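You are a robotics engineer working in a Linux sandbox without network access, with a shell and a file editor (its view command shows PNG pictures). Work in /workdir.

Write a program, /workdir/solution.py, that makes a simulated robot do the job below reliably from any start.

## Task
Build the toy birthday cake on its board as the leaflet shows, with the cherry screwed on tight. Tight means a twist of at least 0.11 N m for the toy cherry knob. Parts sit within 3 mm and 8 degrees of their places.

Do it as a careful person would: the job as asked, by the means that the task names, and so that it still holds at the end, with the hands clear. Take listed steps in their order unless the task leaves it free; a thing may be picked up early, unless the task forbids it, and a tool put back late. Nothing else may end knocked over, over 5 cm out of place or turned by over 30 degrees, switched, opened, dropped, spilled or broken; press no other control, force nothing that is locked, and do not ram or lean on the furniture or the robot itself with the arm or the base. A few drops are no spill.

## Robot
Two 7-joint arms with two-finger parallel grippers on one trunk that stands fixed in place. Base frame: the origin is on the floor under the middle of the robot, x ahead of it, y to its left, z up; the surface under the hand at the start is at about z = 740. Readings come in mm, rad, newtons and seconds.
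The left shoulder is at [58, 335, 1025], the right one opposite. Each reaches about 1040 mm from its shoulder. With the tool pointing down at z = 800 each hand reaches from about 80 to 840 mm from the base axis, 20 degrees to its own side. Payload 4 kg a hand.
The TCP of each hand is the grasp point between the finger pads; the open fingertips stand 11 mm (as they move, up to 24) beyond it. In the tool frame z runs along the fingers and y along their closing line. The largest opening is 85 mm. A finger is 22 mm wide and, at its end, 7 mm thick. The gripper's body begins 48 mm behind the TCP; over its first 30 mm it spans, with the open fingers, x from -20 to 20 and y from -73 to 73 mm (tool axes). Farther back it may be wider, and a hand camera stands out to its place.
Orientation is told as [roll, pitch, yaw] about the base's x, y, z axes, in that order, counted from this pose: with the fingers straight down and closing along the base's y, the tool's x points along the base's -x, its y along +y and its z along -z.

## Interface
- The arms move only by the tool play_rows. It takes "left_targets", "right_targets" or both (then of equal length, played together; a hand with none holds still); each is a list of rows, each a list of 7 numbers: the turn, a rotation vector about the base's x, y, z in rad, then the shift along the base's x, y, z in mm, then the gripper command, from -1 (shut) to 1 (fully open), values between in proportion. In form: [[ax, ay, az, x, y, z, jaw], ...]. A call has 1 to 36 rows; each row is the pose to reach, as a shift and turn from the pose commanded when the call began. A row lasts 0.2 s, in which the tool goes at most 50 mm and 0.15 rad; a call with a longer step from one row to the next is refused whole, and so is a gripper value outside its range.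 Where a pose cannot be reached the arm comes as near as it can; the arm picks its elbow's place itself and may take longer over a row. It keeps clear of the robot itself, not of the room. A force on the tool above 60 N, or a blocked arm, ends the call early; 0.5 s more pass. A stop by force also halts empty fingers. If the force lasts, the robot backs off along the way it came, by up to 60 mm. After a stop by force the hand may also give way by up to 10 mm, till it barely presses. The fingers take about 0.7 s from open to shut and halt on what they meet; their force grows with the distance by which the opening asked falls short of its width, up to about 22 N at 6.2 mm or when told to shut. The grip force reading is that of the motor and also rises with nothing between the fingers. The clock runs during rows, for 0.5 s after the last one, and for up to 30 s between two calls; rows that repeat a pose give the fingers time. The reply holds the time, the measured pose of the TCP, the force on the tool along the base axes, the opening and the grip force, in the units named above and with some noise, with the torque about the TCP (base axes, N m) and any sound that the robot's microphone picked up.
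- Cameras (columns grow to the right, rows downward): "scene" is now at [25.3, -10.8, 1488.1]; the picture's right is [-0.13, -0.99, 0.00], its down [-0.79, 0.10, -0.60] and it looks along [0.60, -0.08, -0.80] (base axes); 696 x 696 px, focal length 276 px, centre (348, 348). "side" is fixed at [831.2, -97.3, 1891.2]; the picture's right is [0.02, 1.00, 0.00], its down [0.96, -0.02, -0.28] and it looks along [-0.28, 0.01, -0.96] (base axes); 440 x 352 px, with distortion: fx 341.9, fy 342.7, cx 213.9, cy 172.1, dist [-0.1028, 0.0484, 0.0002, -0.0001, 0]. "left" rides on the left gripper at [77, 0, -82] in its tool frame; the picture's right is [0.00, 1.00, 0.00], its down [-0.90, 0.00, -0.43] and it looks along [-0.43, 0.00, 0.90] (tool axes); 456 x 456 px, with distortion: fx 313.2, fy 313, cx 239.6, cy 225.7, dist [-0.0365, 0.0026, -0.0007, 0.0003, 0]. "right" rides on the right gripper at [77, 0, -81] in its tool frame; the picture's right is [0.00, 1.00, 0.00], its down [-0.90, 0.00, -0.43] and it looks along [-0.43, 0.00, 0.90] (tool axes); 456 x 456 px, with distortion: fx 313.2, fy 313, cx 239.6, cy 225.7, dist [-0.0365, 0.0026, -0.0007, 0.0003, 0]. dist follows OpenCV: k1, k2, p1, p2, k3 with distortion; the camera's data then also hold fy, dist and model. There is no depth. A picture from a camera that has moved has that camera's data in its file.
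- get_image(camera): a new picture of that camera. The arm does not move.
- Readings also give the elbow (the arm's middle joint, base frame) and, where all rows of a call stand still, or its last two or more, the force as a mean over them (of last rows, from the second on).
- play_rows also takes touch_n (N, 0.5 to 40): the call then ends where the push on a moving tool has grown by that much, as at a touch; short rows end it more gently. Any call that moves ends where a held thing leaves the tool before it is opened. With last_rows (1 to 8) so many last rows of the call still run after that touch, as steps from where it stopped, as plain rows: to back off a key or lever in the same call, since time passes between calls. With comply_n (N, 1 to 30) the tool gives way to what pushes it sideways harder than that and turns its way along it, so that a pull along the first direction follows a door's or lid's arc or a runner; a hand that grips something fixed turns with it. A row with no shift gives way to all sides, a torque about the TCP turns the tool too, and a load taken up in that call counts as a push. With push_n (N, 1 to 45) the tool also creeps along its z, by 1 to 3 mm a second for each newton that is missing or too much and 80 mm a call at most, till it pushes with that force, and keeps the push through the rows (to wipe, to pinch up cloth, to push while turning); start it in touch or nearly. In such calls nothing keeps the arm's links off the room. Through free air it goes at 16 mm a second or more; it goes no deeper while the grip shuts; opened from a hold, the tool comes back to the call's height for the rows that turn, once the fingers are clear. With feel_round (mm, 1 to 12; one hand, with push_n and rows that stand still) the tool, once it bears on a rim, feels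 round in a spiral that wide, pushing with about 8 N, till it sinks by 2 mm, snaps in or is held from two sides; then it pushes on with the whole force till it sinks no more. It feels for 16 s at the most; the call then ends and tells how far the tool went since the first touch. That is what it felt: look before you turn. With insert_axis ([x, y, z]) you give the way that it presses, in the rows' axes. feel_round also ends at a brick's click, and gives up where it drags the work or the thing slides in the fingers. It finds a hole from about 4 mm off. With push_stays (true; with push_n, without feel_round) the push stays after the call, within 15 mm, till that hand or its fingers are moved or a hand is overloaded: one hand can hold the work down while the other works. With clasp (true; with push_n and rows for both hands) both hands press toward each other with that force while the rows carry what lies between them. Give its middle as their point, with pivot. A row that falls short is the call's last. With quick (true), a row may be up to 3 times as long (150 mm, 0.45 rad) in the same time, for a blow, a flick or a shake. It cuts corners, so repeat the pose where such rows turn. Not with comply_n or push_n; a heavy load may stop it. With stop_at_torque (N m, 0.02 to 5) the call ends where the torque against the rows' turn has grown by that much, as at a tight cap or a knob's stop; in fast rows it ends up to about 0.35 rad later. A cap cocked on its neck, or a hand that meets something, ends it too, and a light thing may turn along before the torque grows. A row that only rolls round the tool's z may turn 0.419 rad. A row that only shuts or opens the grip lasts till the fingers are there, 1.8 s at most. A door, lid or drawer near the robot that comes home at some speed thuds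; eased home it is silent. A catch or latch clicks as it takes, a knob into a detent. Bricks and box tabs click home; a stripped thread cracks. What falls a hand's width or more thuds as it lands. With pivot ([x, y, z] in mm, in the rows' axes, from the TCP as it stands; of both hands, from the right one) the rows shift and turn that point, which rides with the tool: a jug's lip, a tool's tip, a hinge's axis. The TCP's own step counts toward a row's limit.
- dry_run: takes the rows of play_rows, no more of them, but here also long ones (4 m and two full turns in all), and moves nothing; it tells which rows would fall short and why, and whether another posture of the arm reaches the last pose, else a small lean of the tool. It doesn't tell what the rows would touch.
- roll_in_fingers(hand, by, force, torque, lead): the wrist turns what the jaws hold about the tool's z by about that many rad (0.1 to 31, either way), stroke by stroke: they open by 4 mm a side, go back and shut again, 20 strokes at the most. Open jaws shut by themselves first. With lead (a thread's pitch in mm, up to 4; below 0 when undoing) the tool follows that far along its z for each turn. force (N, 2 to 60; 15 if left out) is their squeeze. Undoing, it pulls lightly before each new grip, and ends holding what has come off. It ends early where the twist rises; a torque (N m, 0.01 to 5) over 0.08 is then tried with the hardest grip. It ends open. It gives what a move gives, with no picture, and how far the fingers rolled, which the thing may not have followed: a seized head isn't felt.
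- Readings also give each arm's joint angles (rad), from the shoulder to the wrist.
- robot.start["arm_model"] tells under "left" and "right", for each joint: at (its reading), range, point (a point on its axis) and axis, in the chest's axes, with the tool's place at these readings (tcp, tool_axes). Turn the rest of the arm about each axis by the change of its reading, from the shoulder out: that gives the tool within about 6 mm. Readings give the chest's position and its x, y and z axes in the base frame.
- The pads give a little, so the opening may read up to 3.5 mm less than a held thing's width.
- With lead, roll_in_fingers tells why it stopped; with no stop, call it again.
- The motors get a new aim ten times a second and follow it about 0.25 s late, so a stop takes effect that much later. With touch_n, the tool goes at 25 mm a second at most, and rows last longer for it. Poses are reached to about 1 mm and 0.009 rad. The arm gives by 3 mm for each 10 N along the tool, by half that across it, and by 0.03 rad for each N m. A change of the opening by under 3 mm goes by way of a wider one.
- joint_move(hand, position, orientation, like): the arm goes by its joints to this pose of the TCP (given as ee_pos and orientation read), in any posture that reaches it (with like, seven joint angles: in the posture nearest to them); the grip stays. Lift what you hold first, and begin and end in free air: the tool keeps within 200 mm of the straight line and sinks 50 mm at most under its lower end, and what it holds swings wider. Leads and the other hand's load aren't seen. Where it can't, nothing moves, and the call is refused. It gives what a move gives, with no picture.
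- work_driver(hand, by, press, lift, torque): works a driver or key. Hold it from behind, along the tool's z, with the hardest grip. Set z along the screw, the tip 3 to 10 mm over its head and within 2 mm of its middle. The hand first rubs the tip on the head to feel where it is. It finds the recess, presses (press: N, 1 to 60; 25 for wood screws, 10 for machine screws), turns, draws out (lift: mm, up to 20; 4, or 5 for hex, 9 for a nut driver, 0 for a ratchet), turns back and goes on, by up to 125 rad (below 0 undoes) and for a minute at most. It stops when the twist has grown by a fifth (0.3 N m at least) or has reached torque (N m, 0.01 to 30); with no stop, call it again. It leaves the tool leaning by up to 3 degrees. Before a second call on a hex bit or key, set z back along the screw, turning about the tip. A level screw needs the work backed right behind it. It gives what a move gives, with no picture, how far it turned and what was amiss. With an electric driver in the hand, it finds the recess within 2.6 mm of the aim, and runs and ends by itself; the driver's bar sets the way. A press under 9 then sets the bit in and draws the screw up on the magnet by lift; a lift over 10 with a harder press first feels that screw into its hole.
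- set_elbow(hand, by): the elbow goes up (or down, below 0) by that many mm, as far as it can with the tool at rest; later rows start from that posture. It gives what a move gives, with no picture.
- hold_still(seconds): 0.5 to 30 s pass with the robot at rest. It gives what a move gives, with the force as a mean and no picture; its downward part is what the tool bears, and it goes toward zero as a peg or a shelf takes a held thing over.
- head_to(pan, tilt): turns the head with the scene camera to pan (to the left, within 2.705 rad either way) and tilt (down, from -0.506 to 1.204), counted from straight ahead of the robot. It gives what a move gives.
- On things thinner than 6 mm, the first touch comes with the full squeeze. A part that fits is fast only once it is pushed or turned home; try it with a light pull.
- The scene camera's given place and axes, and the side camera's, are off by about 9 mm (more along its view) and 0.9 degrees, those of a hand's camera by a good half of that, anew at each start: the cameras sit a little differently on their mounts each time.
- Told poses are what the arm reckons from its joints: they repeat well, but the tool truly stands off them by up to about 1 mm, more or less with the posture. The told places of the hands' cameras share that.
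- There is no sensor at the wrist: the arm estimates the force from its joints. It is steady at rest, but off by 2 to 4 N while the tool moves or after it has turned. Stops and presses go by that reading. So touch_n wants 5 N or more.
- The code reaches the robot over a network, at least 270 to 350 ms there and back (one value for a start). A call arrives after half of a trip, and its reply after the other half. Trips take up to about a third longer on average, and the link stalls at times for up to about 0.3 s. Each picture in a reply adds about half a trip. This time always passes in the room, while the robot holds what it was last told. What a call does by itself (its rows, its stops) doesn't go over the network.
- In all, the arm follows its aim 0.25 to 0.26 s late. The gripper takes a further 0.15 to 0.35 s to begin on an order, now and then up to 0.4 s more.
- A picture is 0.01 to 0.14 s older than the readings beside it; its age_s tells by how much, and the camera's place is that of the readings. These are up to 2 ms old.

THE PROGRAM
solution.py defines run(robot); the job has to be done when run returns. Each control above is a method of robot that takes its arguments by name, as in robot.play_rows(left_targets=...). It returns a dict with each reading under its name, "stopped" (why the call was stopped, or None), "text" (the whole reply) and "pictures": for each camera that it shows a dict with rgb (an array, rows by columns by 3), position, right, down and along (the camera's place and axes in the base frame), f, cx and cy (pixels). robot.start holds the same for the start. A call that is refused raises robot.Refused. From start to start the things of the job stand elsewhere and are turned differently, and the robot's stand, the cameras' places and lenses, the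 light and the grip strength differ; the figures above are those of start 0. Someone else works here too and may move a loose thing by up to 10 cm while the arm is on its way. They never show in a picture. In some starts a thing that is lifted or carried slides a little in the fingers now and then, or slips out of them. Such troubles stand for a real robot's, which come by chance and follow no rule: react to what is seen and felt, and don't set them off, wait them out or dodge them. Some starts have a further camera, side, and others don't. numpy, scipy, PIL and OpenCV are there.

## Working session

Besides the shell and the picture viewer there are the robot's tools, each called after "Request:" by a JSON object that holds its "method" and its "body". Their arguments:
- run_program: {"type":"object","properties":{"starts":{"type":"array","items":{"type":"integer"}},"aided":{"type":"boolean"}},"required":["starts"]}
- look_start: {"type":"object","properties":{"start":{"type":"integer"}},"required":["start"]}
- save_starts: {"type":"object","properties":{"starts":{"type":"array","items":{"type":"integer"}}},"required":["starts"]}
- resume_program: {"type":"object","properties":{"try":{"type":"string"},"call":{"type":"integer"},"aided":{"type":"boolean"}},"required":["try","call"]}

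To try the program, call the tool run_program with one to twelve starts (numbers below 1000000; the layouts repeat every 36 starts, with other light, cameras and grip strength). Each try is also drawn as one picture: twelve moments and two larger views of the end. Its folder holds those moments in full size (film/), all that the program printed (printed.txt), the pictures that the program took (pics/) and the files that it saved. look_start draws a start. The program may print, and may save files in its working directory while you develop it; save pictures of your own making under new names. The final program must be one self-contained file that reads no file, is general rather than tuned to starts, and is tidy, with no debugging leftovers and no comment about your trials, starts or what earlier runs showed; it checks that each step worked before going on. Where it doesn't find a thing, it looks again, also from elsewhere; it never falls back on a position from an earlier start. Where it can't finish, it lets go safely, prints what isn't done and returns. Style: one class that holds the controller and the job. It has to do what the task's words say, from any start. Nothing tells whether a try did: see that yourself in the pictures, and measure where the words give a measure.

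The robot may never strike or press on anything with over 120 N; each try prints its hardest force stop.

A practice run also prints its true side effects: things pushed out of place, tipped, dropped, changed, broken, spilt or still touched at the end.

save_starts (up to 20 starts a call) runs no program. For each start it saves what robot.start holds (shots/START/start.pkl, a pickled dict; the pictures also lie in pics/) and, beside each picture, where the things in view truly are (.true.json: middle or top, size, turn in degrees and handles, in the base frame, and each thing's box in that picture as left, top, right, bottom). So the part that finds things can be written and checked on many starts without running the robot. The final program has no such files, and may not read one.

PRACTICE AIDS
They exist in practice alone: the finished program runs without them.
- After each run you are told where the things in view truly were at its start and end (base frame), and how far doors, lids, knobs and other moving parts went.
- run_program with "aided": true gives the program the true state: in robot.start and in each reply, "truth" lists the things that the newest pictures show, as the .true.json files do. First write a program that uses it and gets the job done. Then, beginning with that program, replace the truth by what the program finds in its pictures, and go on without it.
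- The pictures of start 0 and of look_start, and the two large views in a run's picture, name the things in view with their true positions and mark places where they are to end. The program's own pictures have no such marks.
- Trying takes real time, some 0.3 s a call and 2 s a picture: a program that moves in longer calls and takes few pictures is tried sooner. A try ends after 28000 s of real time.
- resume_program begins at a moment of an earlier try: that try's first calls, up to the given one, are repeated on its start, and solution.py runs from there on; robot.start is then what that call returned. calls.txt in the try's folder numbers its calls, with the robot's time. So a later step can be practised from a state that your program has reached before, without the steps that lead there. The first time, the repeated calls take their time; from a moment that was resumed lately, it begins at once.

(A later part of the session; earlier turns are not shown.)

```bash
cd /workdir && grep -v '^      [.ps]' runs/013_start5/log.txt | head -70 | cut -c1-170
```

```text
  swing left [ 330.  450. 1050.] [ 0.1 -0.1  0.4] None
  swing right [ 330. -450. 1050.] [ 0.2  0.3 -0.1] None
calibrated left 0.7272791987192568 [620.4 -49.8 740.1] 30.308419491008973 [ 0.5 -0.3 -3.9]
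calibrated right 0.7390924750917087 [619.5 -49.3 740. ] 30.263826855315198 [ 5.5 -5.6 -0.1]
  found chocolate slice 0.7 7 [417.7  -6.  739.8] 0
  found chocolate slice 0.6 9 [614.9 117.2 739.8] 0
  found chocolate slice 0.69 6 [605.7 257.1 739.8] 0
  found pink slice 0.8 5 [ 416.7 -117.4  739.9] 0
  found pink slice 0.65 8 [ 493.2 -229.5  739.9] 0
  found pink slice 0.77 4 [392.5 109.5 739.9] 0
  found core 0.59 4 [ 458.4 -332.3  740. ] 0
  found sponge disc 0.61 8 [ 758.2 -238.2  740.1] 0
  found jam disc 0.63 10 [ 648.1 -246.1  740. ] 0
  found cream disc 0.62 4 [ 900.1 -412.7  740.1] 0
  found sponge disc 0.52 6 [ 712.2 -364.7  740. ] 0
  found icing disc 0.7 2 [ 758.8 -539.7  740. ] 0
  found cherry 0.59 4 [ 507.4 -417.6  740. ] 0
  found berry 0.48 6 [522.  181.6 740. ] 0
  found berry 0.48 8 [775.1 104.2 740. ] 0
  found berry 0.55 8 [627.8 193.6 754.9] 98
  found candle 0.68 5 [725.  286.2 745.5] 0
  found candle 0.54 6 [725.  206.1 746. ] 0
  found candle 0.46 8 [723.  126.2 746.7] 0
===== chocolate slice 126.9
  plan 0.4 (direct 0.4) ('right', 0) 0 [417.7  -6.  739.8] pick 0.0 
  confirm p17 sup 0.85 bel 0.84 seen 1.00 [-0.5  1.2 -0.2]
  setting 0.4
  hold p18 0.84 [-0.1 -0.  -0.2] 0.5 0.85 [-0.1 -0.1 -0.4] -0.3 
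  board p18 sup 0.68 seen 0.45 [ 0.3 -0.4  0.1] sup 0.84 seen 0.46 [ 0.9 -0.6 -0.1]
  NOTE board sought
  NOTE board 0.8596521593862686 [619.8 -49.4 740. ] 37.19228469276487
  setting 0.2
  hold p21 0.82 [ 0.1 -0.  -0.1] 0.1 0.82 [ 0.1 -0.  -0.1] 0.2 
  board p21 sup 0.72 seen 0.45 [ 0.4 -0.1  0.1] sup 0.80 seen 0.45 [ 0.8 -0.2  0. ]
  left 11.5 SNAG [0. 0.]
  left 11.3 SNAG [1.3 0. ]
  left 11.3 SNAG [-1.3  0. ]
  left 11.4 SNAG [0.  1.3]
  left 11.3 SNAG [ 0.  -1.3]
  left 11.4 SNAG [2.8 0. ]
  left 11.3 SNAG [-2.8  0. ]
  left 10.2 SNAG [4.4 0. ]
  left 9.6 SNAG [5.7 0. ]
  left 9.4 SNAG [7. 0.]
  left 11.4 SNAG [5.7 1.3]
  setting 0.0
  hold p22 0.84 [ 0. -0.  0.] -0.0 0.84 [ 0. -0. -0.] -0.0 
  board p22 sup 0.71 seen 0.45 [ 0.4 -0.1  0. ] sup 0.82 seen 0.46 [ 0.8 -0.1 -0.1]
  left 11.4 SNAG [0. 0.]
  left 11.2 SNAG [1.3 0. ]
  left 11.3 SNAG [-1.3  0. ]
  left 11.3 SNAG [0.  1.3]
  left 11.3 SNAG [ 0.  -1.3]
  left 11.2 SNAG [2.8 0. ]
  left 11.1 SNAG [-2.8  0. ]
  left 10.4 SNAG [4.4 0. ]
  left 9.4 SNAG [5.7 0. ]
  left 9.3 SNAG [7. 0.]
  left 10.2 SNAG [5.7 1.3]
  setting 0.0
  hold p23 0.83 [-0. -0.  0.] -0.0 0.83 [-0. -0.  0.] -0.0 
  board p23 sup 0.76 seen 0.45 [0.6 0.  0.1] sup 0.80 seen 0.45 [ 0.8  0.  -0. ]
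  left 11.4 SNAG [0. 0.]
  left 11.3 SNAG [1.3 0. ]
  left 11.4 SNAG [-1.3  0. ]
  left 11.2 SNAG [0.  1.3]
  left 11.1 SNAG [ 0.  -1.3]
  left 11.1 SNAG [2.8 0. ]
  left 11.3 SNAG [-2.8  0. ]
  left 9.7 SNAG [4.4 0. ]
```

```bash
cd /workdir && awk '/===== cherry/{f=1} f' runs/013_start22/log.txt | grep -v 'pic\|state' | tail -62 | cut -c1-250
```

```text
  confirm p63 sup 0.77 bel 0.76 seen 1.00 [ 1.1 -0.9  0. ]
      . 806.8 r 2 [390.4  79.3 817.2] e [-0.2 -0.1  0.4] F [-0.8  0.9 -0.5] Tz 0.15 gap 44.0 f 0.1
      . 809.9 r 11 [390.4  79.3 767.2] e [ 0.6 -0.3 -0.1] F [ 1.8 -0.3  1.1] Tz -0.23 gap 44.0 f 0.1 8
      . 811.8 r 2 [390.6  79.2 767.2] e [ 0.3 -0.2 -0.1] F [2.1 0.2 1.3] Tz -0.14 gap 29.6 f 38.6
      . 814.1 r 7 [390.4  79.3 817.2] e [-0.1 -0.  -0.1] F [ 0.  -1.  -1.1] Tz -0.17 gap 29.6 f 38.7
  setting 0.0
      . 818.4 r 16 [ 618.9 -101.2  940.3] e [ 0.5 -0.2  0.2] F [ 1.   0.2 -0.7] Tz -0.13 gap 29.6 f 38.3
      . 819.9 r 3 [ 618.9 -101.2  916. ] e [-0.9 -0.3 -0.2] F [ 1.1 -1.2 -0.2] Tz 0.0 gap 29.6 f 38.2
  hold p64 0.86 [-0.5 -0.1 -0. ] -0.0 0.86 [-0.1 -0.1 -0.7] -1.0 
  board p64 sup 0.57 seen 0.77 [ 0.2 -0.  -0.2] sup 0.57 seen 0.77 [ 0.2 -0.  -0.2]
  host sup 0.61 seen 0.12 [-1.1 -0.7  0.3]
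      . 822.2 r 2 [ 618.5 -101.6  908.6] e [ 0.1  0.3 -0.1] F [ 1.  -0.4  0.6] Tz -0.08 gap 29.6 f 37.8
      . 823.9 r 4 [ 618.5 -101.6  897.6] e [0.3 0.4 0.4] F [1.9 0.3 0.3] Tz 0.09 gap 29.6 f 38.3 7
  left 1.4  [0. 0.]
      . 825.2 r 2 [ 618.5 -101.6  895.6] e [0.5 0.4 2.3] F [1.  0.5 3.3] Tz 0.09 gap 29.6 f 38.4
      . 827.0 r 2 [ 618.5 -101.6  895.6] e [0.4 0.4 0.1] F [-0.6  0.5  0.3] Tz 0.09 gap 38.7 f 0.1
      . 828.6 r 1 [ 618.9 -101.3  897.3] e [ 0.2 -0.1 -0.3] F [0.1 1.3 0.8] Tz 0.02 gap 43.5 f 0.0
  cherry p65 sup 0.95 [-0.  -0.3  6.1]
  rolled 852.5 6.283 3 None [ 0.7  0.8 -0.5]
      . 855.2 r 21 [ 619.  -101.2  896.2] e [0.2 1.1 0.7] F [-2.2  1.4 -0.6] Tz 0.09 gap 44.5 f 0.0 >> right hand out of reach, approached as far as the arm can: row 6 (row 6: joint 7 at its end (1 is at
  rolled 874.1 0.0 0 the grip shut on nothing [-0.8  1.3  6.5]
      . 876.0 r 5 [ 618.9 -101.3  896.1] e [ 0.4 -0.3 -0.2] F [ 0.  -0.3  0.3] Tz -0.06 gap 44.0 f 0.5
  rolled 878.9 0.0 0 the jaws are shut, and hold nothing [-1.  -1.7 -0.5]
      . 880.5 r 1 [ 618.9 -101.3  896.1] e [ 0.1 -0.1  0.2] F [ 0.4 -1.  -0.9] Tz -0.01 gap 44.0 f 0.0
  rolled 883.6 0.0 0 the jaws are shut, and hold nothing [-0.4 -0.4  0.5]
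      . 885.2 r 1 [ 618.9 -101.3  896.1] e [-0.1 -0.4 -0.1] F [-0.2  0.6 -0.2] Tz -0.01 gap 43.5 f 0.1
  rolled 888.2 0.0 0 the jaws are shut, and hold nothing [ 0.  -0.3  0.2]
      . 889.9 r 1 [ 618.9 -101.3  896.1] e [-0.6 -0.8 -0.5] F [-1.1 -0.9 -0.7] Tz -0.08 gap 44.5 f 0.1
  rolled 892.9 0.0 0 the jaws are shut, and hold nothing [-0.6 -0.5 -0.3]
      . 894.5 r 1 [ 618.9 -101.3  896.1] e [-0.2 -0.3  0.5] F [-0.3 -0.3 -0.5] Tz -0.16 gap 44.0 f 0.1
  rolled 897.4 0.0 0 the jaws are shut, and hold nothing [-0.3 -1.  -0.1]
      . 899.0 r 1 [ 618.9 -101.3  896.1] e [-0.6 -0.5  0.3] F [-2.   0.  -0.3] Tz -0.2 gap 44.0 f 0.0
  rolled 902.0 0.0 0 the jaws are shut, and hold nothing [-0.9 -0.5  0.7]
      . 903.6 r 1 [ 618.9 -101.3  896.1] e [-0.8 -0.6 -0.7] F [-2.7 -1.2  0.2] Tz -0.28 gap 44.0 f 0.1
  rolled 906.5 0.0 0 the jaws are shut, and hold nothing [-0.6 -0.6 -0.3]
      . 908.1 r 1 [ 618.9 -101.3  896.1] e [-0.6  0.1 -0.3] F [-2.6 -0.9 -2.4] Tz -0.14 gap 44.0 f 0.1
  rolled 911.1 0.0 0 the jaws are shut, and hold nothing [-0.8 -0.3  0.3]
      . 912.7 r 1 [ 618.9 -101.3  896.1] e [-0.9  0.1 -0.4] F [-4.7  0.4 -0.3] Tz -0.13 gap 44.0 f 0.1
  rolled 915.7 0.0 0 the jaws are shut, and hold nothing [-0.5 -0.6 -0.3]
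      . 917.2 r 1 [ 618.9 -101.3  896.1] e [-0.2 -0.3  0.9] F [ 0.1 -1.4  0.2] Tz 0.09 gap 43.5 f 0.0
  rolled 920.2 0.0 0 the jaws are shut, and hold nothing [-0.7 -0.2 -0.2]
      . 921.8 r 1 [ 618.9 -101.3  896.1] e [-0.3 -0.5  1.3] F [-0.8 -1.8 -0.2] Tz -0.01 gap 43.5 f 0.4
  rolled 924.8 0.0 0 the jaws are shut, and hold nothing [-0.4 -0.5  0.4]
      . 926.4 r 1 [ 618.9 -101.3  896.1] e [ 0.1 -0.1  0.7] F [ 1.2  0.2 -0.1] Tz 0.05 gap 44.5 f 0.1
  rolled 929.4 0.0 0 the jaws are shut, and hold nothing [-0.4 -0.5  0.8]
      . 931.0 r 1 [ 618.9 -101.3  896.1] e [-1.  -0.1 -0.9] F [-3.  -0.4 -1.3] Tz -0.03 gap 43.2 f 0.0
  rolled 934.0 0.0 0 the jaws are shut, and hold nothing [-0.1 -0.5 -0.3]
      . 935.5 r 1 [ 618.9 -101.3  896.1] e [-0.9  0.4 -0.2] F [-1.3  0.5 -1.6] Tz -0.11 gap 44.0 f 0.0
  rolled 938.5 0.0 0 the jaws are shut, and hold nothing [-0.9 -0.   0.2]
      . 940.1 r 1 [ 618.9 -101.3  896.1] e [-1.4  0.4 -0.2] F [-3.1 -0.7 -0.4] Tz -0.2 gap 44.0 f 0.1
  rolled 943.2 0.0 0 the jaws are shut, and hold nothing [-0.7 -0.6  0.1]
      . 944.8 r 1 [ 618.9 -101.3  896.1] e [-0.5 -0.4 -0. ] F [-2.3 -1.7 -1.1] Tz -0.06 gap 44.5 f 0.1
  rolled 947.7 0.0 0 the jaws are shut, and hold nothing [-0.5 -0.7  0.2]
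      . 949.3 r 1 [ 618.9 -101.3  896.1] e [-0.4  0.5 -0.2] F [-0.8 -0.8 -1.2] Tz -0.06 gap 44.5 f 0.3
  rolled 952.2 0.0 0 the jaws are shut, and hold nothing [-0.8  0.1 -0.2]
      . 953.9 r 1 [ 618.9 -101.3  896.1] e [-1.1 -0.  -0.2] F [-4.  -0.5 -1.9] Tz -0.09 gap 44.0 f 0.0
  rolled 956.8 0.0 0 the jaws are shut, and hold nothing [-0.8 -0.2 -0.2]
      . 961.8 r 20 [ 330. -450. 1050.] e [ 0.  -0.6  0.5] F [ 0.8  0.2 -0.3] Tz 0.01 gap 43.5 f 0.1
  astray True [1.33, 0.56, 2.01, 0.02, -0.49, 0.22, 0.78]
      . 962.9 r 1 [ 330.  -450.2 1050.2] e [ 0.3  0.  -0.2] F [ 0.7  0.7 -0.3] Tz 0.08 gap 43.5 f 0.1
  swing right [ 330. -450. 1050.] [ 0.  -0.2 -0.6] None
      . 970.4 r 2 [ 330. -450. 1050.] e [ 0.  -0.2  0.4] F [ 0.   0.8 -2. ] Tz -0.21 gap 43.5 f 0.1
```

```bash
cd /workdir && ls runs/013_start22 | head -20; ls runs/013_start22/film; grep -n -B3 -A3 'roll_in' runs/013_start22/calls.txt | head -30 | cut -c1-300; grep '855.2 r' runs/013_start22/log.txt; cat runs/013_start22/printed.txt; for r in 1 3 4 6; do echo "# $r"; awk '/===== cherry/{f=1} /===== berry/{f=0} f' runs/013_start$r/log.txt | awk '/cherry p/{g=1} g' | grep -v 'pic\|state' | cut -c1-150; done
```

```text
calls.txt
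film
film.png
fits.pkl
log.txt
p17.jpg
p20.jpg
p21.jpg
p22.jpg
p23.jpg
p24.jpg
p25.jpg
p26.jpg
p27.jpg
p28.jpg
p29.jpg
p30.jpg
p31.jpg
p32.jpg
p35.jpg
00_0s.png
01_37s.png
02_63s.png
03_104s.png
04_169s.png
05_244s.png
06_309s.png
07_427s.png
08_593s.png
09_772s.png
10_874s.png
11_971s.png
365-365 827.0 s play_rows
366-366 828.6 s play_rows
367-367 828.9 s get_image
368:368 852.5 s roll_in_fingers
369-369 855.2 s play_rows
370:370 874.1 s roll_in_fingers
371-371 876.0 s play_rows
372:372 878.9 s roll_in_fingers
373-373 880.5 s play_rows
374:374 883.6 s roll_in_fingers
375-375 885.2 s play_rows
376:376 888.2 s roll_in_fingers
377-377 889.9 s play_rows
378:378 892.9 s roll_in_fingers
379-379 894.5 s play_rows
380:380 897.4 s roll_in_fingers
381-381 899.0 s play_rows
382:382 902.0 s roll_in_fingers
383-383 903.6 s play_rows
384:384 906.5 s roll_in_fingers
385-385 908.1 s play_rows
386:386 911.1 s roll_in_fingers
387-387 912.7 s play_rows
388:388 915.7 s roll_in_fingers
389-389 917.2 s play_rows
390:390 920.2 s roll_in_fingers
391-391 921.8 s play_rows
392:392 924.8 s roll_in_fingers
393-393 926.4 s play_rows
394:394 929.4 s roll_in_fingers
      . 855.2 r 21 [ 619.  -101.2  896.2] e [0.2 1.1 0.7] F [-2.2  1.4 -0.6] Tz 0.09 gap 44.5 f 0.0 >> right hand out of reach, approached as far as the arm can: row 6 (row 6: joint 7 at its end (1 is at
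Stopped: the cherry did not come tight
Not done: cherry, berry, berry, berry, candle, candle, candle, screwing the cherry tight
# 1
  cherry p60 sup 0.95 [ 0.5 -0.2  6.1]
  rolled 759.5 6.283 4 None [ 0.  -0.5 -1. ]
      . 760.6 r 1 [671.4  -0.6 895.9] e [-0.3  0.5  0.3] F [1.1 0.7 0.1] Tz -0.27 gap 43.9 f 0.1
  rolled 793.5 6.283 4 None [-0.8  0.2 -1.1]
      . 794.5 r 1 [671.4  -0.6 894.7] e [ 0.4 -0.2  0.1] F [-0.3 -0.9  0.1] Tz -0.11 gap 43.9 f 0.0
  rolled 828.2 6.283 4 None [-0.2 -0.  -1.3]
      . 829.2 r 1 [671.4  -0.6 893.5] e [-0.3 -0.1 -0.2] F [1.  1.4 0.2] Tz -0.22 gap 43.9 f 0.0
  rolled 862.4 6.283 4 None [-1.4 -0.1 -0.8]
      . 863.4 r 1 [671.4  -0.6 892.3] e [-0.4 -0.3  0.3] F [ 0.7 -0.9  1. ] Tz -0.14 gap 43.9 f 0.2
  rolled 896.7 6.283 4 None [-0.9  0.3 -2.1]
      . 897.7 r 1 [671.4  -0.6 891.1] e [-0.6 -0.3  0.2] F [-0.5 -0.2  0.3] Tz -0.33 gap 43.9 f 0.0
  rolled 931.1 6.283 4 None [-0.5  0.3 -1. ]
      . 932.1 r 1 [671.4  -0.6 890.3] e [-0.6 -0.8 -0.1] F [0.  0.1 0.7] Tz -0.27 gap 43.9 f 0.0
  rolled 945.9 0.384 2 the twist at the wrist rose to the torque asked for [-0.7 -0.2 -0. ]
      . 947.9 r 6 [671.4  -0.6 890.3] e [-0.1 -0.2  0.4] F [ 0.2  0.2 -1. ] Tz -0.17 gap 43.9 f 0.1
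  rolled 960.8 0.192 2 the twist at the wrist rose to the torque asked for [-0.6  0.1 -0.1]
      . 962.5 r 3 [671.4  -0.6 890.3] e [-0.3  0.3 -0.2] F [ 0.9  0.2 -1.6] Tz -0.25 gap 43.9 f 0.1
  rolled 975.5 0.14 2 the twist at the wrist rose to the torque asked for [-0.7  0.4 -0.1]
      . 976.7 r 2 [671.4  -0.6 890.3] e [-0.1 -0.5 -0.1] F [ 1.2 -0.6  1.2] Tz -0.28 gap 44.6 f 0.1
      . 978.5 r 2 [671.4  -0.8 890.3] e [-0.1 -0.1  0.3] F [ 0.9 -0.9  1.2] Tz -0.27 gap 29.7 f 40.5
      . 979.5 r 1 [671.4  -0.8 890.3] e [-0.2 -0.2  0.2] F [ 0.1 -0.7  0.8] Tz -0.39 gap 29.7 f 40.1
      . 981.1 r 2 [671.4  -0.8 890.3] e [-0.2 -0.2  0.2] F [-0.1 -0.9  0.5] Tz -0.33 gap 43.6 f 0.1
  cherry p61 sup 0.93 [-0.3 -0.2 -0.4]
      . 983.4 r 4 [668.5  -2.3 940.3] e [ 0.4  0.2 -0.8] F [ 1.1 -0.8  0.3] Tz -0.11 gap 43.6 f 0.0
      . 985.3 r 2 [668.7  -2.2 940. ] e [ 0.3  0.  -0. ] F [ 2.2 -0.9  0.7] Tz -0.22 gap 84.8 f 0.0
  seated p62 sup 0.66 bel 0.66 seen 1.00 [-0.2  0.1 -0. ] lean 0.0 | sup 0.88 bel 0.88 seen 1.00 [-1.8 -1.  -4.1] lean 0.6 |
# 3
  cherry p61 sup 0.87 [-0.1  0.   7.5]
  rolled 741.7 6.283 4 None [ 1.1 -0.7 -1. ]
      . 743.5 r 1 [619.6  49.1 896.3] e [-0.8  0.1 -0.1] F [-0.7 -0.6  0.3] Tz -0.07 gap 43.5 f 0.1
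  rolled 777.4 6.283 4 None [ 0.3  0.  -1.1]
      . 778.5 r 1 [619.6  49.1 895.1] e [ 0.3 -0.1  0. ] F [-0.9 -1.6  0.9] Tz -0.01 gap 44.7 f 0.1
  rolled 811.9 6.283 4 None [ 0.3  0.6 -0.3]
      . 813.6 r 1 [619.6  49.1 893.9] e [-0.2  0.1 -0.3] F [-1.  -1.7  1.1] Tz -0.02 gap 54.8 f 0.0
  rolled 846.9 6.283 4 None [ 0.2  0.4 -1.1]
      . 848.0 r 1 [619.6  49.1 892.7] e [0.2 0.4 0.1] F [-0.7  0.5  1.7] Tz -0.04 gap 44.7 f 0.1
  rolled 881.9 6.283 4 None [ 0.2  0.3 -0.3]
      . 883.8 r 1 [619.6  49.1 891.5] e [-0.2 -1.  -0.4] F [-0.5 -0.1  1. ] Tz -0.06 gap 43.5 f 0.1
  rolled 918.2 6.283 4 None [ 0.2 -0.1 -0.9]
      . 919.2 r 1 [619.6  49.1 890.7] e [ 0.2 -0.1 -0.1] F [-0.2 -0.8  1.4] Tz -0.09 gap 44.7 f 0.0
  rolled 934.9 0.663 2 the twist at the wrist rose to the torque asked for [ 0.9  0.9 -0.1]
      . 936.7 r 2 [619.6  49.1 890.7] e [-0.  -0.6 -0.1] F [0.  1.1 1.4] Tz -0.09 gap 44.4 f 0.1
  rolled 950.2 0.349 2 the twist at the wrist rose to the torque asked for [-0.5  0.3  0.3]
      . 952.3 r 4 [619.6  49.1 890.7] e [-0.   0.4  0.2] F [-2.2 -1.4  1.5] Tz -0.13 gap 44.4 f 0.1
  rolled 964.3 0.035 2 the twist at the wrist rose to the torque asked for [0.1 0.4 0.3]
      . 965.4 r 1 [619.6  49.1 890.7] e [-0.1 -0.5 -0.1] F [-2.6  0.   0.1] Tz -0.16 gap 44.4 f 0.1
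      . 967.0 r 2 [619.6  48.9 890.7] e [-0.3 -0.1  0.5] F [-2.4  0.4 -0.6] Tz -0.13 gap 29.3 f 23.3
      . 968.1 r 1 [619.6  48.9 890.7] e [-0.3  0.1  0.5] F [-1.8 -0.3  1.9] Tz -0.1 gap 29.3 f 23.4
      . 969.7 r 2 [619.6  48.9 890.7] e [-0.6  0.1 -0.6] F [-0.3  0.3  0.3] Tz -0.21 gap 44.4 f 0.1
  cherry p62 sup 0.84 [-0.1  0.1 -0.6]
      . 972.0 r 4 [619.6  49.  940.7] e [-0.3 -0.3 -0.1] F [-1.8 -1.4  0.2] Tz -0.12 gap 44.4 f 0.0
      . 973.9 r 2 [619.5  48.9 940.6] e [-0.2 -0.2  0.1] F [-1.4 -1.   1. ] Tz -0.15 gap 84.7 f 0.0
  seated p63 sup 0.81 bel 0.81 seen 1.00 [-0.1  0.3 -0. ] lean 0.0 | sup 0.87 bel 0.87 seen 1.00 [-0.8 -0.2 -2.1] lean 1.1 |
# 4
  cherry p55 sup 0.88 [ 0.7 -0.6  5.3]
  rolled 705.2 6.283 4 None [ 0.  -0.5 -0.2]
      . 706.2 r 1 [619.7  49.6 895.8] e [ 0.1  0.5 -0.5] F [-0.6  0.8 -0.3] Tz 0.01 gap 44.4 f 0.0
  rolled 740.3 6.283 4 None [-0.4 -0.5 -1.2]
      . 741.4 r 1 [619.7  49.6 894.6] e [ 0.7 -0.6 -0.2] F [-0.8  0.6 -0.2] Tz 0.06 gap 44.4 f 0.0
  rolled 774.6 6.283 4 None [ 0.2 -0.1 -2. ]
      . 775.6 r 1 [619.7  49.6 893.4] e [ 0.3 -0.1  0.4] F [0.8 1.2 0.5] Tz -0.02 gap 44.4 f 0.1
  rolled 809.1 6.283 4 None [ 0.  -0.5 -0.4]
      . 810.2 r 1 [619.7  49.6 892.2] e [-0.3 -0.8 -0.5] F [-0.1  1.   0.9] Tz 0.16 gap 44.4 f 0.0
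  rolled 843.4 6.283 4 None [-0.1 -0.2 -1.3]
      . 844.5 r 1 [619.7  49.6 891. ] e [-0.4 -0.4 -0.2] F [0.4 0.9 0.3] Tz 0.09 gap 44.1 f 0.1
  rolled 877.2 6.283 4 None [-0.7  0.2 -0.3]
      . 878.3 r 1 [619.7  49.6 890.2] e [-0.1  0.   0.5] F [-0.9  0.7  0.3] Tz -0.07 gap 44.1 f 0.0
  rolled 893.1 0.646 2 the twist at the wrist rose to the torque asked for [-0.2  0.   0.8]
      . 894.5 r 3 [619.7  49.6 890.2] e [-0.2  0.   0.6] F [-0.6  0.8  0.1] Tz 0.11 gap 44.1 f 0.0
  rolled 907.8 0.209 2 the twist at the wrist rose to the torque asked for [-0.1 -0.1 -0.2]
      . 909.2 r 3 [619.7  49.6 890.2] e [-0.5 -0.1 -0.2] F [ 0.   0.7 -0.4] Tz 0.13 gap 44.1 f 0.1
  rolled 921.7 0.14 2 the twist at the wrist rose to the torque asked for [-0.1  0.1  0. ]
      . 922.9 r 2 [619.7  49.6 890.2] e [ 0.5 -0.6  1.1] F [0.3 0.9 0.1] Tz 0.12 gap 44.7 f 0.0
      . 924.8 r 2 [619.8  49.4 890.6] e [ 0.1 -0.1  0.2] F [-0.3  0.6 -0.3] Tz 0.11 gap 29.6 f 31.9
      . 925.8 r 1 [619.8  49.4 890.6] e [ 0.1 -0.5  0.2] F [-0.6  0.2 -0.5] Tz 0.15 gap 29.6 f 32.2
      . 927.5 r 2 [619.8  49.4 890.6] e [ 0.1 -0.4  0.2] F [-0.5  0.4 -0.2] Tz 0.14 gap 43.5 f 0.0
  cherry p56 sup 0.88 [ 0.3 -0.6 -0.9]
      . 929.8 r 4 [619.8  49.4 940.6] e [-0.5 -0.5  0.2] F [-0.8 -0.3  0. ] Tz -0.03 gap 43.5 f 0.1
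      . 931.7 r 2 [619.7  49.2 940.7] e [-0.3 -0.3 -0.1] F [ 0.3  0.7 -0.1] Tz -0.03 gap 85.3 f 0.0
  seated p57 sup 0.77 bel 0.77 seen 1.00 [ 0.4 -0.  -0. ] lean 0.0 | sup 0.96 bel 0.95 seen 1.00 [-0.7 -1.  -3.6] lean 0.5 |
# 6
  cherry p58 sup 0.41 [-0.2  0.1  3.5]
  rolled 740.7 6.283 4 None [-0.9  1.2 -0.9]
      . 741.8 r 1 [620.3  48.8 895.8] e [ 0.3 -0.2 -0.6] F [ 0.6  1.9 -1.4] Tz -0.05 gap 44.8 f 0.1
  rolled 775.7 6.283 4 None [-1.3  1.1 -1. ]
      . 776.7 r 1 [620.3  48.8 894.6] e [-0.3 -0.2 -0.2] F [ 0.9  2.9 -2.7] Tz 0.07 gap 44.8 f 0.1
  rolled 811.1 6.283 4 None [-0.9  1.  -1.5]
      . 812.1 r 1 [620.3  48.8 893.4] e [-0.  -0.2 -0.5] F [ 0.8  1.3 -2.1] Tz -0.08 gap 44.8 f 0.1
  rolled 845.9 6.283 4 None [-0.2  0.7 -0.3]
      . 847.8 r 1 [620.3  48.8 892.2] e [ 0.1 -0.5 -0. ] F [ 0.7  1.3 -1.7] Tz 0.07 gap 44.0 f 0.1
  rolled 882.1 6.283 4 None [-0.5  1.  -0.8]
      . 883.7 r 1 [620.3  48.8 891. ] e [ 0.5 -0.4 -0.3] F [ 2.5  3.8 -2.8] Tz 0.07 gap 44.0 f 0.0
  rolled 917.5 6.283 4 None [-0.4  0.2 -1.7]
      . 919.3 r 1 [620.3  48.8 890.2] e [0.3 0.2 0.7] F [ 1.7  1.2 -3.1] Tz 0.08 gap 44.0 f 0.1
  rolled 935.4 0.96 2 the twist at the wrist rose to the torque asked for [-0.   1.2  1.1]
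      . 937.1 r 1 [620.3  48.8 890.2] e [-0.   0.1 -0. ] F [ 1.3  2.4 -2.1] Tz -0.01 gap 44.3 f 0.1
  rolled 949.8 0.14 2 the twist at the wrist rose to the torque asked for [-0.3  0.7 -0. ]
      . 951.1 r 2 [620.3  48.8 890.2] e [-1.1  0.4 -0.4] F [ 1.   1.7 -2.5] Tz 0.03 gap 44.3 f 0.1
  rolled 963.6 0.209 2 the twist at the wrist rose to the torque asked for [-1.7  0.7  0.1]
      . 965.6 r 3 [620.3  48.8 890.2] e [-0.2 -0.   0.3] F [ 0.3  2.9 -0.6] Tz 0.15 gap 43.5 f 0.0
      . 967.4 r 2 [620.3  48.8 890.3] e [-0.3  0.2  0.3] F [ 0.   3.4 -1.4] Tz 0.13 gap 29.7 f 22.1
      . 968.4 r 1 [620.3  48.8 890.3] e [-0.2  0.4  0.4] F [-0.6  2.4  0. ] Tz 0.0 gap 29.7 f 21.8
      . 970.1 r 2 [620.3  48.8 890.3] e [-0.1 -0.5  0.5] F [ 1.8  1.2 -1.4] Tz 0.14 gap 44.0 f 0.2
  cherry p59 sup 0.86 [-0.3  1.  -0.7]
      . 972.4 r 4 [620.3  48.8 940.3] e [-0.3 -0.7 -0.2] F [ 1.1  0.8 -1.2] Tz 0.13 gap 44.0 f 0.0
      . 974.2 r 2 [620.2  48.5 940.2] e [ 0.  -0.4 -0. ] F [ 2.   0.2 -1.2] Tz 0.15 gap 85.3 f 0.1
  seated p60 sup 0.90 bel 0.89 seen 1.00 [-0.3  1.1 -0. ] lean 0.0 | sup 0.91 bel 0.90 seen 1.00 [-0.6  1.1 -0.7] lean 0.6 |
```

```bash
cd /workdir && grep -n 'out of reach' runs/013_start22/log.txt | cut -c100-; python3 -c "
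from PIL import Image
a=[Image.open('runs/013_start22/film/'+n) for n in ('09_772s.png','10_874s.png','11_971s.png')]
print([x.size for x in a])
w=sum(x.size[0] for x in a); im=Image.new('RGB',(w,a[0].size[1]))
x=0
for i in a: im.paste(i,(x,0)); x+=i.size[0]
im.save('v/a.png')"; ls runs/013_start22/pics | tail -5; cat dev.py; cat ed.py
```

```text
 0.0 >> right hand out of reach, approached as far as the arm can: row 6 (row 6: joint 7 at its end (1 is at
[(640, 400), (640, 400), (640, 400)]
402_right.png
410_right.json
410_right.png
416_right.json
416_right.png
import glob,json,sys,time,pickle
for f in sorted(glob.glob('/workdir/src/*.py')): exec(compile(open(f).read(),f,'exec'))
np.set_printoptions(suppress=True,precision=2,linewidth=200)
def load(f):
    d=json.load(open(f[:-4]+'.json')); d['rgb']=cv2.imread(f)[...,::-1].copy(); return d
def pics(run,h): return [f for f in sorted(glob.glob(f'/workdir/runs/{run}/pics/*_{h}.png'),key=lambda f:int(f.split('/')[-1].split('_')[0])) if '/000_' not in f]
BOARDS={13:(686,8),22:(622,-80),5:(614,-56),15:(646,60),34:(622,148),3:(594,60)}
def draw(v,items,sc=2,gamma=.7):
    im=cv2.resize((255*(np.clip(v.tone**2-10,0,255)/255)**gamma).astype('u1')[...,::-1],None,fx=sc,fy=sc,interpolation=cv2.INTER_CUBIC)
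    for sh,T,*o in items:
        for p in outline(v,sh,T,held=True).pixels: cv2.circle(im,tuple(int(x) for x in (p+.5)*sc),0 if sc<1.5 else 1,o[0] if o else (0,255,0),-1)
    return im
def sheet(ims,cols,f='/workdir/v/a.png'):
    ims=list(ims)
    while len(ims)%cols: ims.append(ims[0]*0)
    cv2.imwrite(f,np.vstack([np.hstack(ims[i:i+cols]) for i in range(0,len(ims),cols)]))
def survey(s,h):
    c=pickle.load(open('/workdir/v/cal.pkl','rb'))[s,h]
    vs=[mount(view_of(load(f),85.2),c.fix) for f in pics(f'005_start{s}',h)]; t=table_tint(vs,c.board)
    return [paint(v,t) for v in vs],c.board
PAL=dict(blue=(255,80,0),red=(0,0,255),pink=(200,130,255),yellow=(0,200,255),white=(255,255,255),brown=(20,50,110),table=(60,120,60))
def cmap(v):
    im=np.zeros((*v.hand.shape,3),'u1')
    for k,m in v.colours.items(): im[m]=PAL[k]
    return im
def truth(s):
    out=[]
    for t in json.load(open(f'/workdir/shots/{s%36}/pics/000_scene.true.json'))['things']:
        n=[k for k in KINDS if all(w in t['name'] for w in k.split())][0]; c=np.array(t['centre'],float)
        if 'slice' in n: c[:2]+=2.5*np.array([np.cos(t['yaw']*DEG),np.sin(t['yaw']*DEG)])
        out.append((n,c,t['yaw']))
    return out
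def crop(v,p,items,half=45,size=240,cm=False):
    c=project(v,p); sc=size/(2*half*scale_at(v,p)); M=np.array([[sc,0,size/2-sc*c[0]],[0,sc,size/2-sc*c[1]]])
    src=cmap(v) if cm else (255*(np.clip(v.tone**2-10,0,255)/255)**.7).astype('u1')[...,::-1]
    im=cv2.warpAffine(np.ascontiguousarray(src),M,(size,size),flags=cv2.INTER_NEAREST if cm else cv2.INTER_CUBIC)
    for sh,T,*o in items:
        for q in outline(v,sh,T,held=True).pixels: cv2.circle(im,tuple(int(x+.5) for x in M@[*q,1]),1,o[0] if o else (0,255,0),-1)
    return im
NAMES=['chocolate slice']*3+['pink slice']*3+['core','sponge disc','jam disc','cream disc','sponge disc','icing disc','cherry']+['berry']*3+['candle']*3
def judge(s,names,res):
    tr=truth(s); out=[]
    for n,r in zip(names,res):
        if r is None: out.append(n[:4]+':NONE'); continue
        m=middle_of(r.kind,r.pose); d,nm=min((norm(c[:2]-m[:2]),nm) for nm,c,y in tr)
        out.append('%s %.2f/%d%s:%s'%(n[:3],r.belief,len(r.views),'L%d'%(lean_of(r.pose)/DEG) if lean_of(r.pose)>.8 else 'z%d'%round(r.pose[2,3]-740) if n=='candle' else '',('%.0f'%d if nm==n else 'WRONG'+nm[:4]) if d<15 else '(%d,%d)'%tuple(m[:2])))
    return ' | '.join(out)
import re
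def runviews(run):
    """name -> loader"""
    d=f'/workdir/runs/{run}'; st=pickle.load(open(d+'/states.pkl','rb'))
    fs=[f for f in sorted(glob.glob(d+'/pics/*.png'),key=lambda f:int(f.split('/')[-1].split('_')[0])) if '/000_' not in f and 'scene' not in f]
    ps=re.findall(r'pic (p\d+) (\w+) ([\d.]+)',open(d+'/log.txt').read())
    def get(n):
        name,h,gap=ps[n-1]; assert h in fs[n-1],(fs[n-1],h)
        v=paint(mount(view_of(load(fs[n-1]),float(gap)),st[0]['fix'][h]),st[0]['tint'][h]); v.name=name; return v
    return get,st
import re
def sub(f,a,b,n=1):
    s=open('/workdir/src/'+f).read(); assert s.count(a)>=1,('missing',a); assert n==0 or s.count(a)==n,('count',s.count(a),a); open('/workdir/src/'+f,'w').write(s.replace(a,b))
def fn(f,name,new):
    s=open('/workdir/src/'+f).read()
    m=re.search(r'^( *)def '+name+r'\(',s,re.M); assert m,name
    ind=len(m.group(1)); e=re.compile(r'\n+(?=^ {0,%d}[^ \n])|\n*\Z'%ind,re.M).search(s,s.index('\n',m.end()))
    new=new.strip('\n')
    open('/workdir/src/'+f,'w').write(s[:m.start()]+(new+s[e.start():] if new else s[e.end():]))
```

View /workdir/v/a.png

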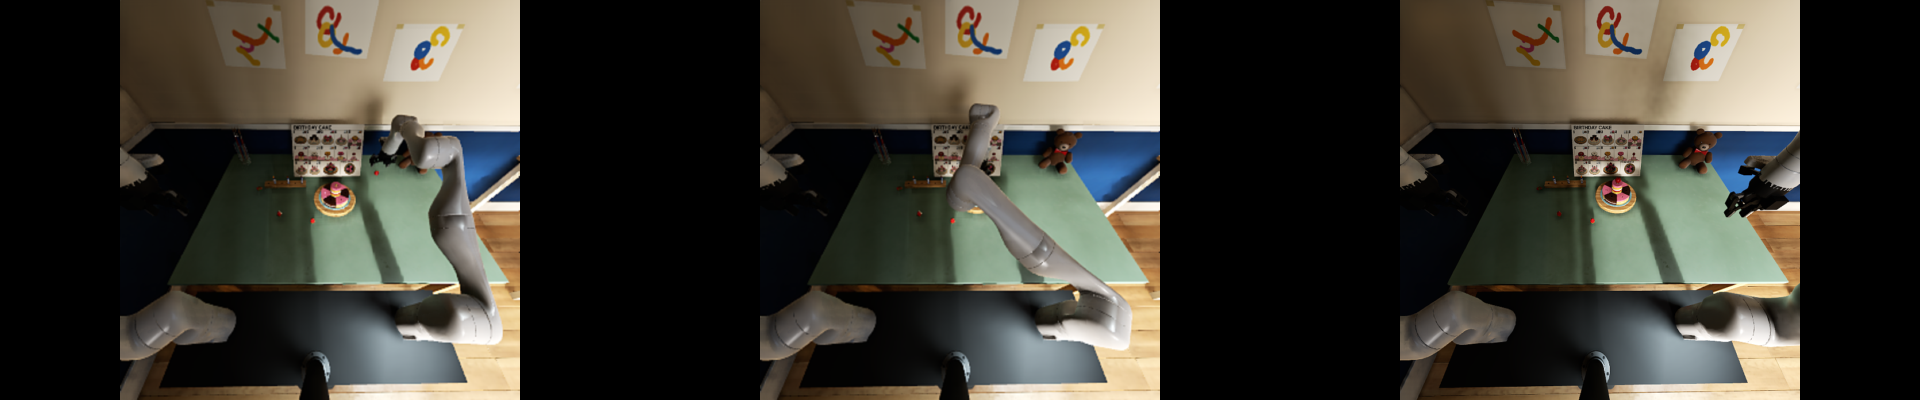

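```bash
cd /workdir && cat > solution.py <<'E'
import numpy as np
def run(robot):
    def show(t,r): print(t,r['clock'],r['right_ee_pos'],r['right_orientation'],r['right_joint angles'],r['right_finger_gap'],r['stopped'],r.get('strokes'))
    show('s',robot.hold_still(seconds=0.5))
    r=robot.roll_in_fingers(hand='right',by=2*np.pi,lead=1.2,torque=0.275); show('roll',r)
    print(r['text'][-400:])
    r=robot.roll_in_fingers(hand='right',by=2*np.pi,lead=1.2,torque=0.275); show('roll',r)
    r=robot.roll_in_fingers(hand='right',by=np.pi/2,lead=1.2,torque=0.275); show('roll',r)
    r=robot.roll_in_fingers(hand='right',by=np.pi/2,lead=1.2,torque=0.275); show('roll',r)
E
```

```text
(no output)
```

Request:
{"method": "resume_program", "body": {"try": "013_start22", "call": 367}}

```text
start 22: the program ran to its end; ended at 923 s after 5 calls; force stops 0; side effects: none; picture: runs/014_start22/film.png
truly, at the start (base frame, mm): chocolate toy slice middle [547.0, 112.0, 758.0], turned 16.0 degrees; pink toy slice middle [329.0, -151.0, 758.0], turned 79.0 degrees; chocolate toy slice middle [655.0, 168.0, 758.0], turned -142.0 degrees; pink toy slice middle [440.0, -111.0, 758.0], turned 32.0 degrees; chocolate toy slice middle [641.0, 312.0, 758.0], turned -17.0 degrees; pink toy slice middle [437.0, 185.0, 758.0], turned -12.0 degrees; six-sided toy cake core middle [327.0, -292.0, 793.0], turned 126.0 degrees; toy sponge disc middle [721.0, -357.0, 747.0], turned 0.0 degrees; toy jam disc middle [367.0, -482.0, 744.0], turned -1.0 degrees; toy cream disc middle [659.0, -501.0, 744.0], turned -80.0 degrees; toy sponge disc middle [621.0, -315.0, 747.0], turned 110.0 degrees; toy icing disc middle [917.0, -364.0, 746.0], turned 118.0 degrees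; toy berry middle [513.0, 192.0, 761.0], turned -109.0 degrees; toy candle middle [736.0, 248.0, 783.0], turned -88.0 degrees; toy berry middle [472.0, 19.0, 761.0], turned 153.0 degrees; toy candle middle [739.0, 168.0, 783.0], turned -88.0 degrees
truly, at the end (base frame, mm): chocolate toy slice middle [620.0, -151.0, 788.0], turned -90.0 degrees; pink toy slice middle [620.0, -49.0, 788.0], turned 89.0 degrees; chocolate toy slice middle [576.0, -75.0, 788.0], turned 150.0 degrees; pink toy slice middle [665.0, -126.0, 788.0], turned -31.0 degrees; chocolate toy slice middle [665.0, -74.0, 788.0], turned 29.0 degrees; pink toy slice middle [576.0, -126.0, 788.0], turned -150.0 degrees; six-sided toy cake core middle [620.0, -100.0, 823.0], turned 145.0 degrees; toy sponge disc middle [620.0, -100.0, 813.0], turned 27.0 degrees; toy jam disc middle [620.0, -100.0, 824.0], turned 43.0 degrees; toy cream disc middle [620.0, -100.0, 833.0], turned -45.0 degrees; toy sponge disc middle [620.0, -100.0, 845.0], turned 130.0 degrees; toy icing disc middle [620.0, -100.0, 858.0], turned 167.0 degrees; toy berry middle [513.0, 192.0, 761.0], turned -109.0 degrees; toy candle middle [736.0, 248.0, 783.0], turned -88.0 degrees; toy berry middle [472.0, 19.0, 761.0], turned 153.0 degrees; toy candle middle [739.0, 168.0, 783.0], turned -88.0 degrees
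s 830.4 [619.1, -101.3, 896.9] [-0.002, -0.002, -2.752] [0.414, 0.82, 0.059, 1.091, -0.047, 1.234, 0.031] 43.5 None None
roll 853.7 [620.6, -101.0, 896.3] [-0.007, -0.004, 0.391] [0.686, 0.88, 0.667, 1.108, -0.51, 1.306, -2.829] 44.5 None 3
.9]
right_mean force: [-1.35, 1.37, -1.89]
right_ft_torque: [-0.04, -0.16, -0.09]
right_finger_gap: 44.5
right_finger_force: 0.1
right_joint angles: [0.686, 0.88, 0.667, 1.108, -0.51, 1.306, -2.829]
right_elbow: [317.0, -128.1, 1289.9]
chest position: [-0.0, 0.1, 1024.6]
chest axes: [[1.0, 0.0, 0.0], [0.0, 1.0, 0.0], [0.0, 0.0, 1.0]]
head pan, tilt: [-0.002, 0.901]
fingers rolled: 6.283
strokes: 3
roll 886.5 [619.5, -99.6, 895.5] [-0.005, 0.007, 0.387] [0.677, 0.885, 0.648, 1.093, -0.496, 1.316, -2.845] 44.5 None 3
roll 908.2 [620.3, -100.5, 896.0] [-0.002, 0.003, 0.913] [0.623, 0.859, 0.522, 1.096, -0.401, 1.285, -2.372] 44.5 None 2
roll 922.6 [619.8, -100.7, 895.8] [-0.006, 0.007, 0.386] [0.67, 0.88, 0.634, 1.096, -0.485, 1.311, -2.85] 44.5 None 2
```

```bash
cd /workdir && awk '/===== berry 972/{f=1} f' runs/013_start4/log.txt | grep -v 'pic\|state' | head -32 | cut -c1-230; echo; awk '/===== pink slice 329/{f=1} f' runs/013_start22/log.txt | grep -v 'pic\|state' | head -30 | cut -c1-230
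```

```text
===== berry 972.8
      . 977.0 l 9 [790.2 214.8 888.7] e [-0.4  0.1 -1.2] F [-1.6  0.2 -0.3] Tz 0.0 gap 84.7 f 0.1
      . 979.1 l 6 [790.2 214.8 829.7] e [-0.3 -0.1  0.7] F [-2.4 -0.2 -1.4] Tz 0.04 gap 84.7 f 0.1
  confirm p61 sup 0.85 bel 0.84 seen 1.00 [-1.6 -0.5  0. ]
      . 981.7 l 2 [788.6 214.3 829.7] e [-0.   0.2  0.5] F [-2.9 -1.4 -0.3] Tz 0.01 gap 35.7 f 0.2
      . 984.7 l 11 [788.6 214.3 779.7] e [-0.2 -0.2 -0.1] F [0.7 1.9 0. ] Tz -0.01 gap 35.7 f 0.1 8
      . 986.4 l 2 [788.5 214.2 779.7] e [-0.2 -0.  -0.3] F [ 0.3  1.8 -0.1] Tz -0.03 gap 22.0 f 31.4
      . 988.6 l 7 [788.6 214.3 829.7] e [-0.   0.2  0.2] F [ 0.8  2.6 -0.7] Tz -0.04 gap 22.0 f 31.4
  setting 0.1
      . 993.1 l 17 [571.1  76.5 938.7] e [ 0.2 -0.3 -0.3] F [ 2.8  2.3 -0.8] Tz -0.08 gap 22.0 f 31.6
      . 994.9 l 5 [571.1  76.5 863.9] e [ 0.4  0.  -0.2] F [ 1.1  0.7 -0.2] Tz 0.03 gap 22.0 f 31.5
  hold p62 0.81 [ 0.3 -0.2  0. ] 0.0 0.82 [-0.1 -0.2  0.6] -0.4 
  board p62 sup 0.64 seen 0.56 [-0.2  0.3  0.7] sup 0.64 seen 0.56 [-0.2  0.3  0.7]
  host sup 0.59 seen 0.22 [-0.4 -0.5 -0.2]
      . 997.4 l 3 [571.6  76.  850.5] e [-0.1  0.2 -0.1] F [1.8 1.7 0.1] Tz -0.03 gap 22.0 f 31.7
      . 999.4 l 6 [571.6  76.  833.5] e [ 0.3  0.6 10.2] F [-1.5 -1.  -0.3] Tz 0.09 gap 22.0 f 31.8 7 >> stopped in row 6 (left hand): the force on the tool changed by as much as was asked; the commanded p
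      . 1002.5 l 4 [571.6  76.  833.5] e [0.9 0.1 9. ] F [1.3 2.  1.1] Tz -0.07 gap 21.5 f 31.5 12 >> stopped in row 4 (left hand): the force on the tool changed by as much as was asked; the commanded p
  left 10.3 SNAG [0. 0.]
      . 1005.1 l 2 [570.4  76.5 846.8] e [-1.3 -1.2  0.3] F [1.5 1.5 2.6] Tz -0.05 gap 21.5 f 31.4
      . 1007.0 l 5 [570.4  76.5 833.5] e [2.3 0.4 1.6] F [ 3.1 -0.3  0.1] Tz -0.01 gap 21.5 f 31.1 7
  left 2.6  [1.3 0. ]
      . 1008.2 l 2 [570.4  76.5 831.5] e [2.1 0.2 2.6] F [ 3.5 -0.2  3.5] Tz 0.04 gap 21.5 f 31.0
      . 1010.3 l 2 [570.4  76.5 831.5] e [2.1 0.3 2.4] F [ 1.3 -0.7 -1. ] Tz 0.14 gap 30.4 f 0.0
      . 1012.0 l 4 [570.4  76.5 881.5] e [-0.1  0.3  0. ] F [ 1.  -3.1 -1.5] Tz 0.03 gap 30.4 f 0.1
      . 1014.0 l 2 [570.3  76.6 881.5] e [-0.   0.2  0. ] F [ 0.9 -2.6 -1. ] Tz 0.02 gap 85.3 f 0.1
  seated p63 sup 0.48 bel 0.48 seen 0.78 [-0.2  0.2  0. ] lean 0.0 | sup 0.94 bel 0.94 seen 0.80 [ 1.1 -0.1  8.4] lean 2.4 |
      . 1017.6 l 4 [575.   76.8 890.8] e [ 0.1  0.3 -0.1] F [ 1.1 -0.2 -1.6] Tz 0.01 gap 85.3 f 0.2
      . 1019.3 l 4 [575.   76.8 890.8] e [ 0.3  0.5 -0. ] F [ 0.6 -0.6 -2.4] Tz -0.01 gap 85.3 f 0.1
  confirm p64 sup 0.93 bel 0.00 seen 0.72 [ 0.2 -0.5  0. ]
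      . 1021.9 l 2 [575.2  76.3 890.8] e [0.1 0.  0.2] F [ 0.  -1.1 -2.5] Tz 0.0 gap 36.5 f 0.0
      . 1024.9 l 11 [574.8  75.6 840.8] e [ 0.3  0.6 -0.4] F [-1.5  0.3  0.4] Tz 0.05 gap 36.5 f 0.0 8
      . 1027.5 l 2 [574.9  75.8 840.7] e [ 0.5 -0.1  3.9] F [-0.6  0.5  5. ] Tz -0.02 gap 18.8 f 21.2

===== pink slice 329.6
      . 336.1 l 23 [ 330.  450. 1050.] e [ 0.1  0.1 -0.1] F [-0.1  1.1 -0.8] Tz -0.03 gap 84.8 f 0.1
      . 337.3 l 2 [ 330.  450. 1050.] e [ 0.5 -0.2 -0.3] F [-1.5  2.1 -0.5] Tz 0.06 gap 84.8 f 0.0
      . 343.4 r 25 [436.6 184.1 890.3] e [-0.2  0.6  0. ] F [-0.6 -0.4 -0.6] Tz -0.06 gap 84.8 f 0.1
      . 345.7 r 7 [436.6 184.1 825.4] e [ 0.6 -0.5  0.4] F [-0.5 -0.4 -1.4] Tz 0.0 gap 84.8 f 0.1
  confirm p32 sup 0.87 bel 0.87 seen 1.00 [0.5 0.1 0. ]
      . 348.4 r 2 [437.  184.2 825.4] e [ 0.2  0.7 -0.7] F [-0.3  0.  -1.9] Tz 0.08 gap 64.0 f 0.0
      . 351.2 r 10 [437.  184.2 775.4] e [ 0.3 -0.8  0.1] F [-0.6  0.   1.6] Tz 0.15 gap 64.0 f 0.0 8
      . 353.2 r 2 [437.1 183.9 775.4] e [ 0.1  0.6 -0.1] F [ 0.  -0.1  1.2] Tz -0.12 gap 49.9 f 40.8
      . 355.3 r 6 [437.  184.2 825.4] e [ 0.4 -0.2  0. ] F [ 0.1 -1.1 -1.2] Tz 0.21 gap 49.9 f 40.4
  setting 0.9
      . 358.6 r 23 [ 575.6 -127.1  880.3] e [-90.9 206.3   0.3] F [ 0.2 -1.3 -0.6] Tz -0.19 gap 40.0 f 0.1 >> heard: thud >> stopped in row 12 (right hand): the held thing left the tool; the commanded pose is now the measured
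  DROPPED
  LOST pink slice [483.4  80.  845.7]
      . 362.5 r 8 [ 520.2   75.1 1002.9] e [-2.4  2.2  0.4] F [ 0.4 -0.8  0.2] Tz -0.33 gap 40.0 f 0.1
      . 364.7 r 4 [ 520.2   75.1 1002.9] e [-0.3  0.2 -0.2] F [0.1 0.1 0.6] Tz 0.11 gap 85.1 f 0.0
      . 369.9 r 17 [ 479.7  116.9 1002.9] e [-0.1  0.3 -0.4] F [-0.1 -0.8 -0.3] Tz -0.03 gap 85.1 f 0.0
      . 371.6 r 4 [ 479.7  116.9 1002.9] e [-0.   0.3 -0.4] F [-0.2 -0.4 -0.2] Tz 0.01 gap 85.1 f 0.0
  found pink slice 0.61 2 [453.3 148.2 740.3] 0
      . 375.6 r 7 [452.  149.  890.3] e [0.6 0.  0.2] F [0.  0.8 0.9] Tz -0.13 gap 85.1 f 0.1
      . 377.9 r 7 [452.  149.  825.5] e [-0.7 -0.4  0. ] F [0.6 1.  0.6] Tz -0.07 gap 85.1 f 0.2
  confirm p35 sup 0.87 bel 0.87 seen 1.00 [-0.3  0.5  0. ]
      . 380.5 r 2 [451.7 149.5 825.5] e [-0.4  0.1  0. ] F [0.5 0.6 0.1] Tz -0.02 gap 64.0 f 0.0
      . 383.6 r 11 [451.7 149.5 775.5] e [ 0.5  0.1 -0.2] F [-0.1  0.4  0.6] Tz -0.15 gap 64.0 f 0.0 8
      . 385.4 r 2 [451.9 149.5 775.4] e [ 0.2 -0.2  0.8] F [-0.3  0.5  1.9] Tz 0.0 gap 49.9 f 39.8
      . 387.7 r 7 [451.7 149.5 825.5] e [0.2 0.4 0.8] F [-0.1 -1.4 -0.2] Tz -0.19 gap 49.9 f 40.1
  setting 0.8
      . 392.8 r 21 [ 575.4 -126.9  880.3] e [-0.4 -0.2 -0.4] F [-1.4  0.  -0.9] Tz -0.04 gap 49.9 f 39.0
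      . 394.4 r 3 [ 575.4 -126.9  860. ] e [-0.6  0.   0.4] F [-0.1 -1.8 -0.2] Tz 0.08 gap 49.9 f 39.9
  hold p36 0.33 [-0.2  0.1  0. ] 0.1 0.84 [-0.1 -0.1 -6.9] 0.6 SLIPPED
```

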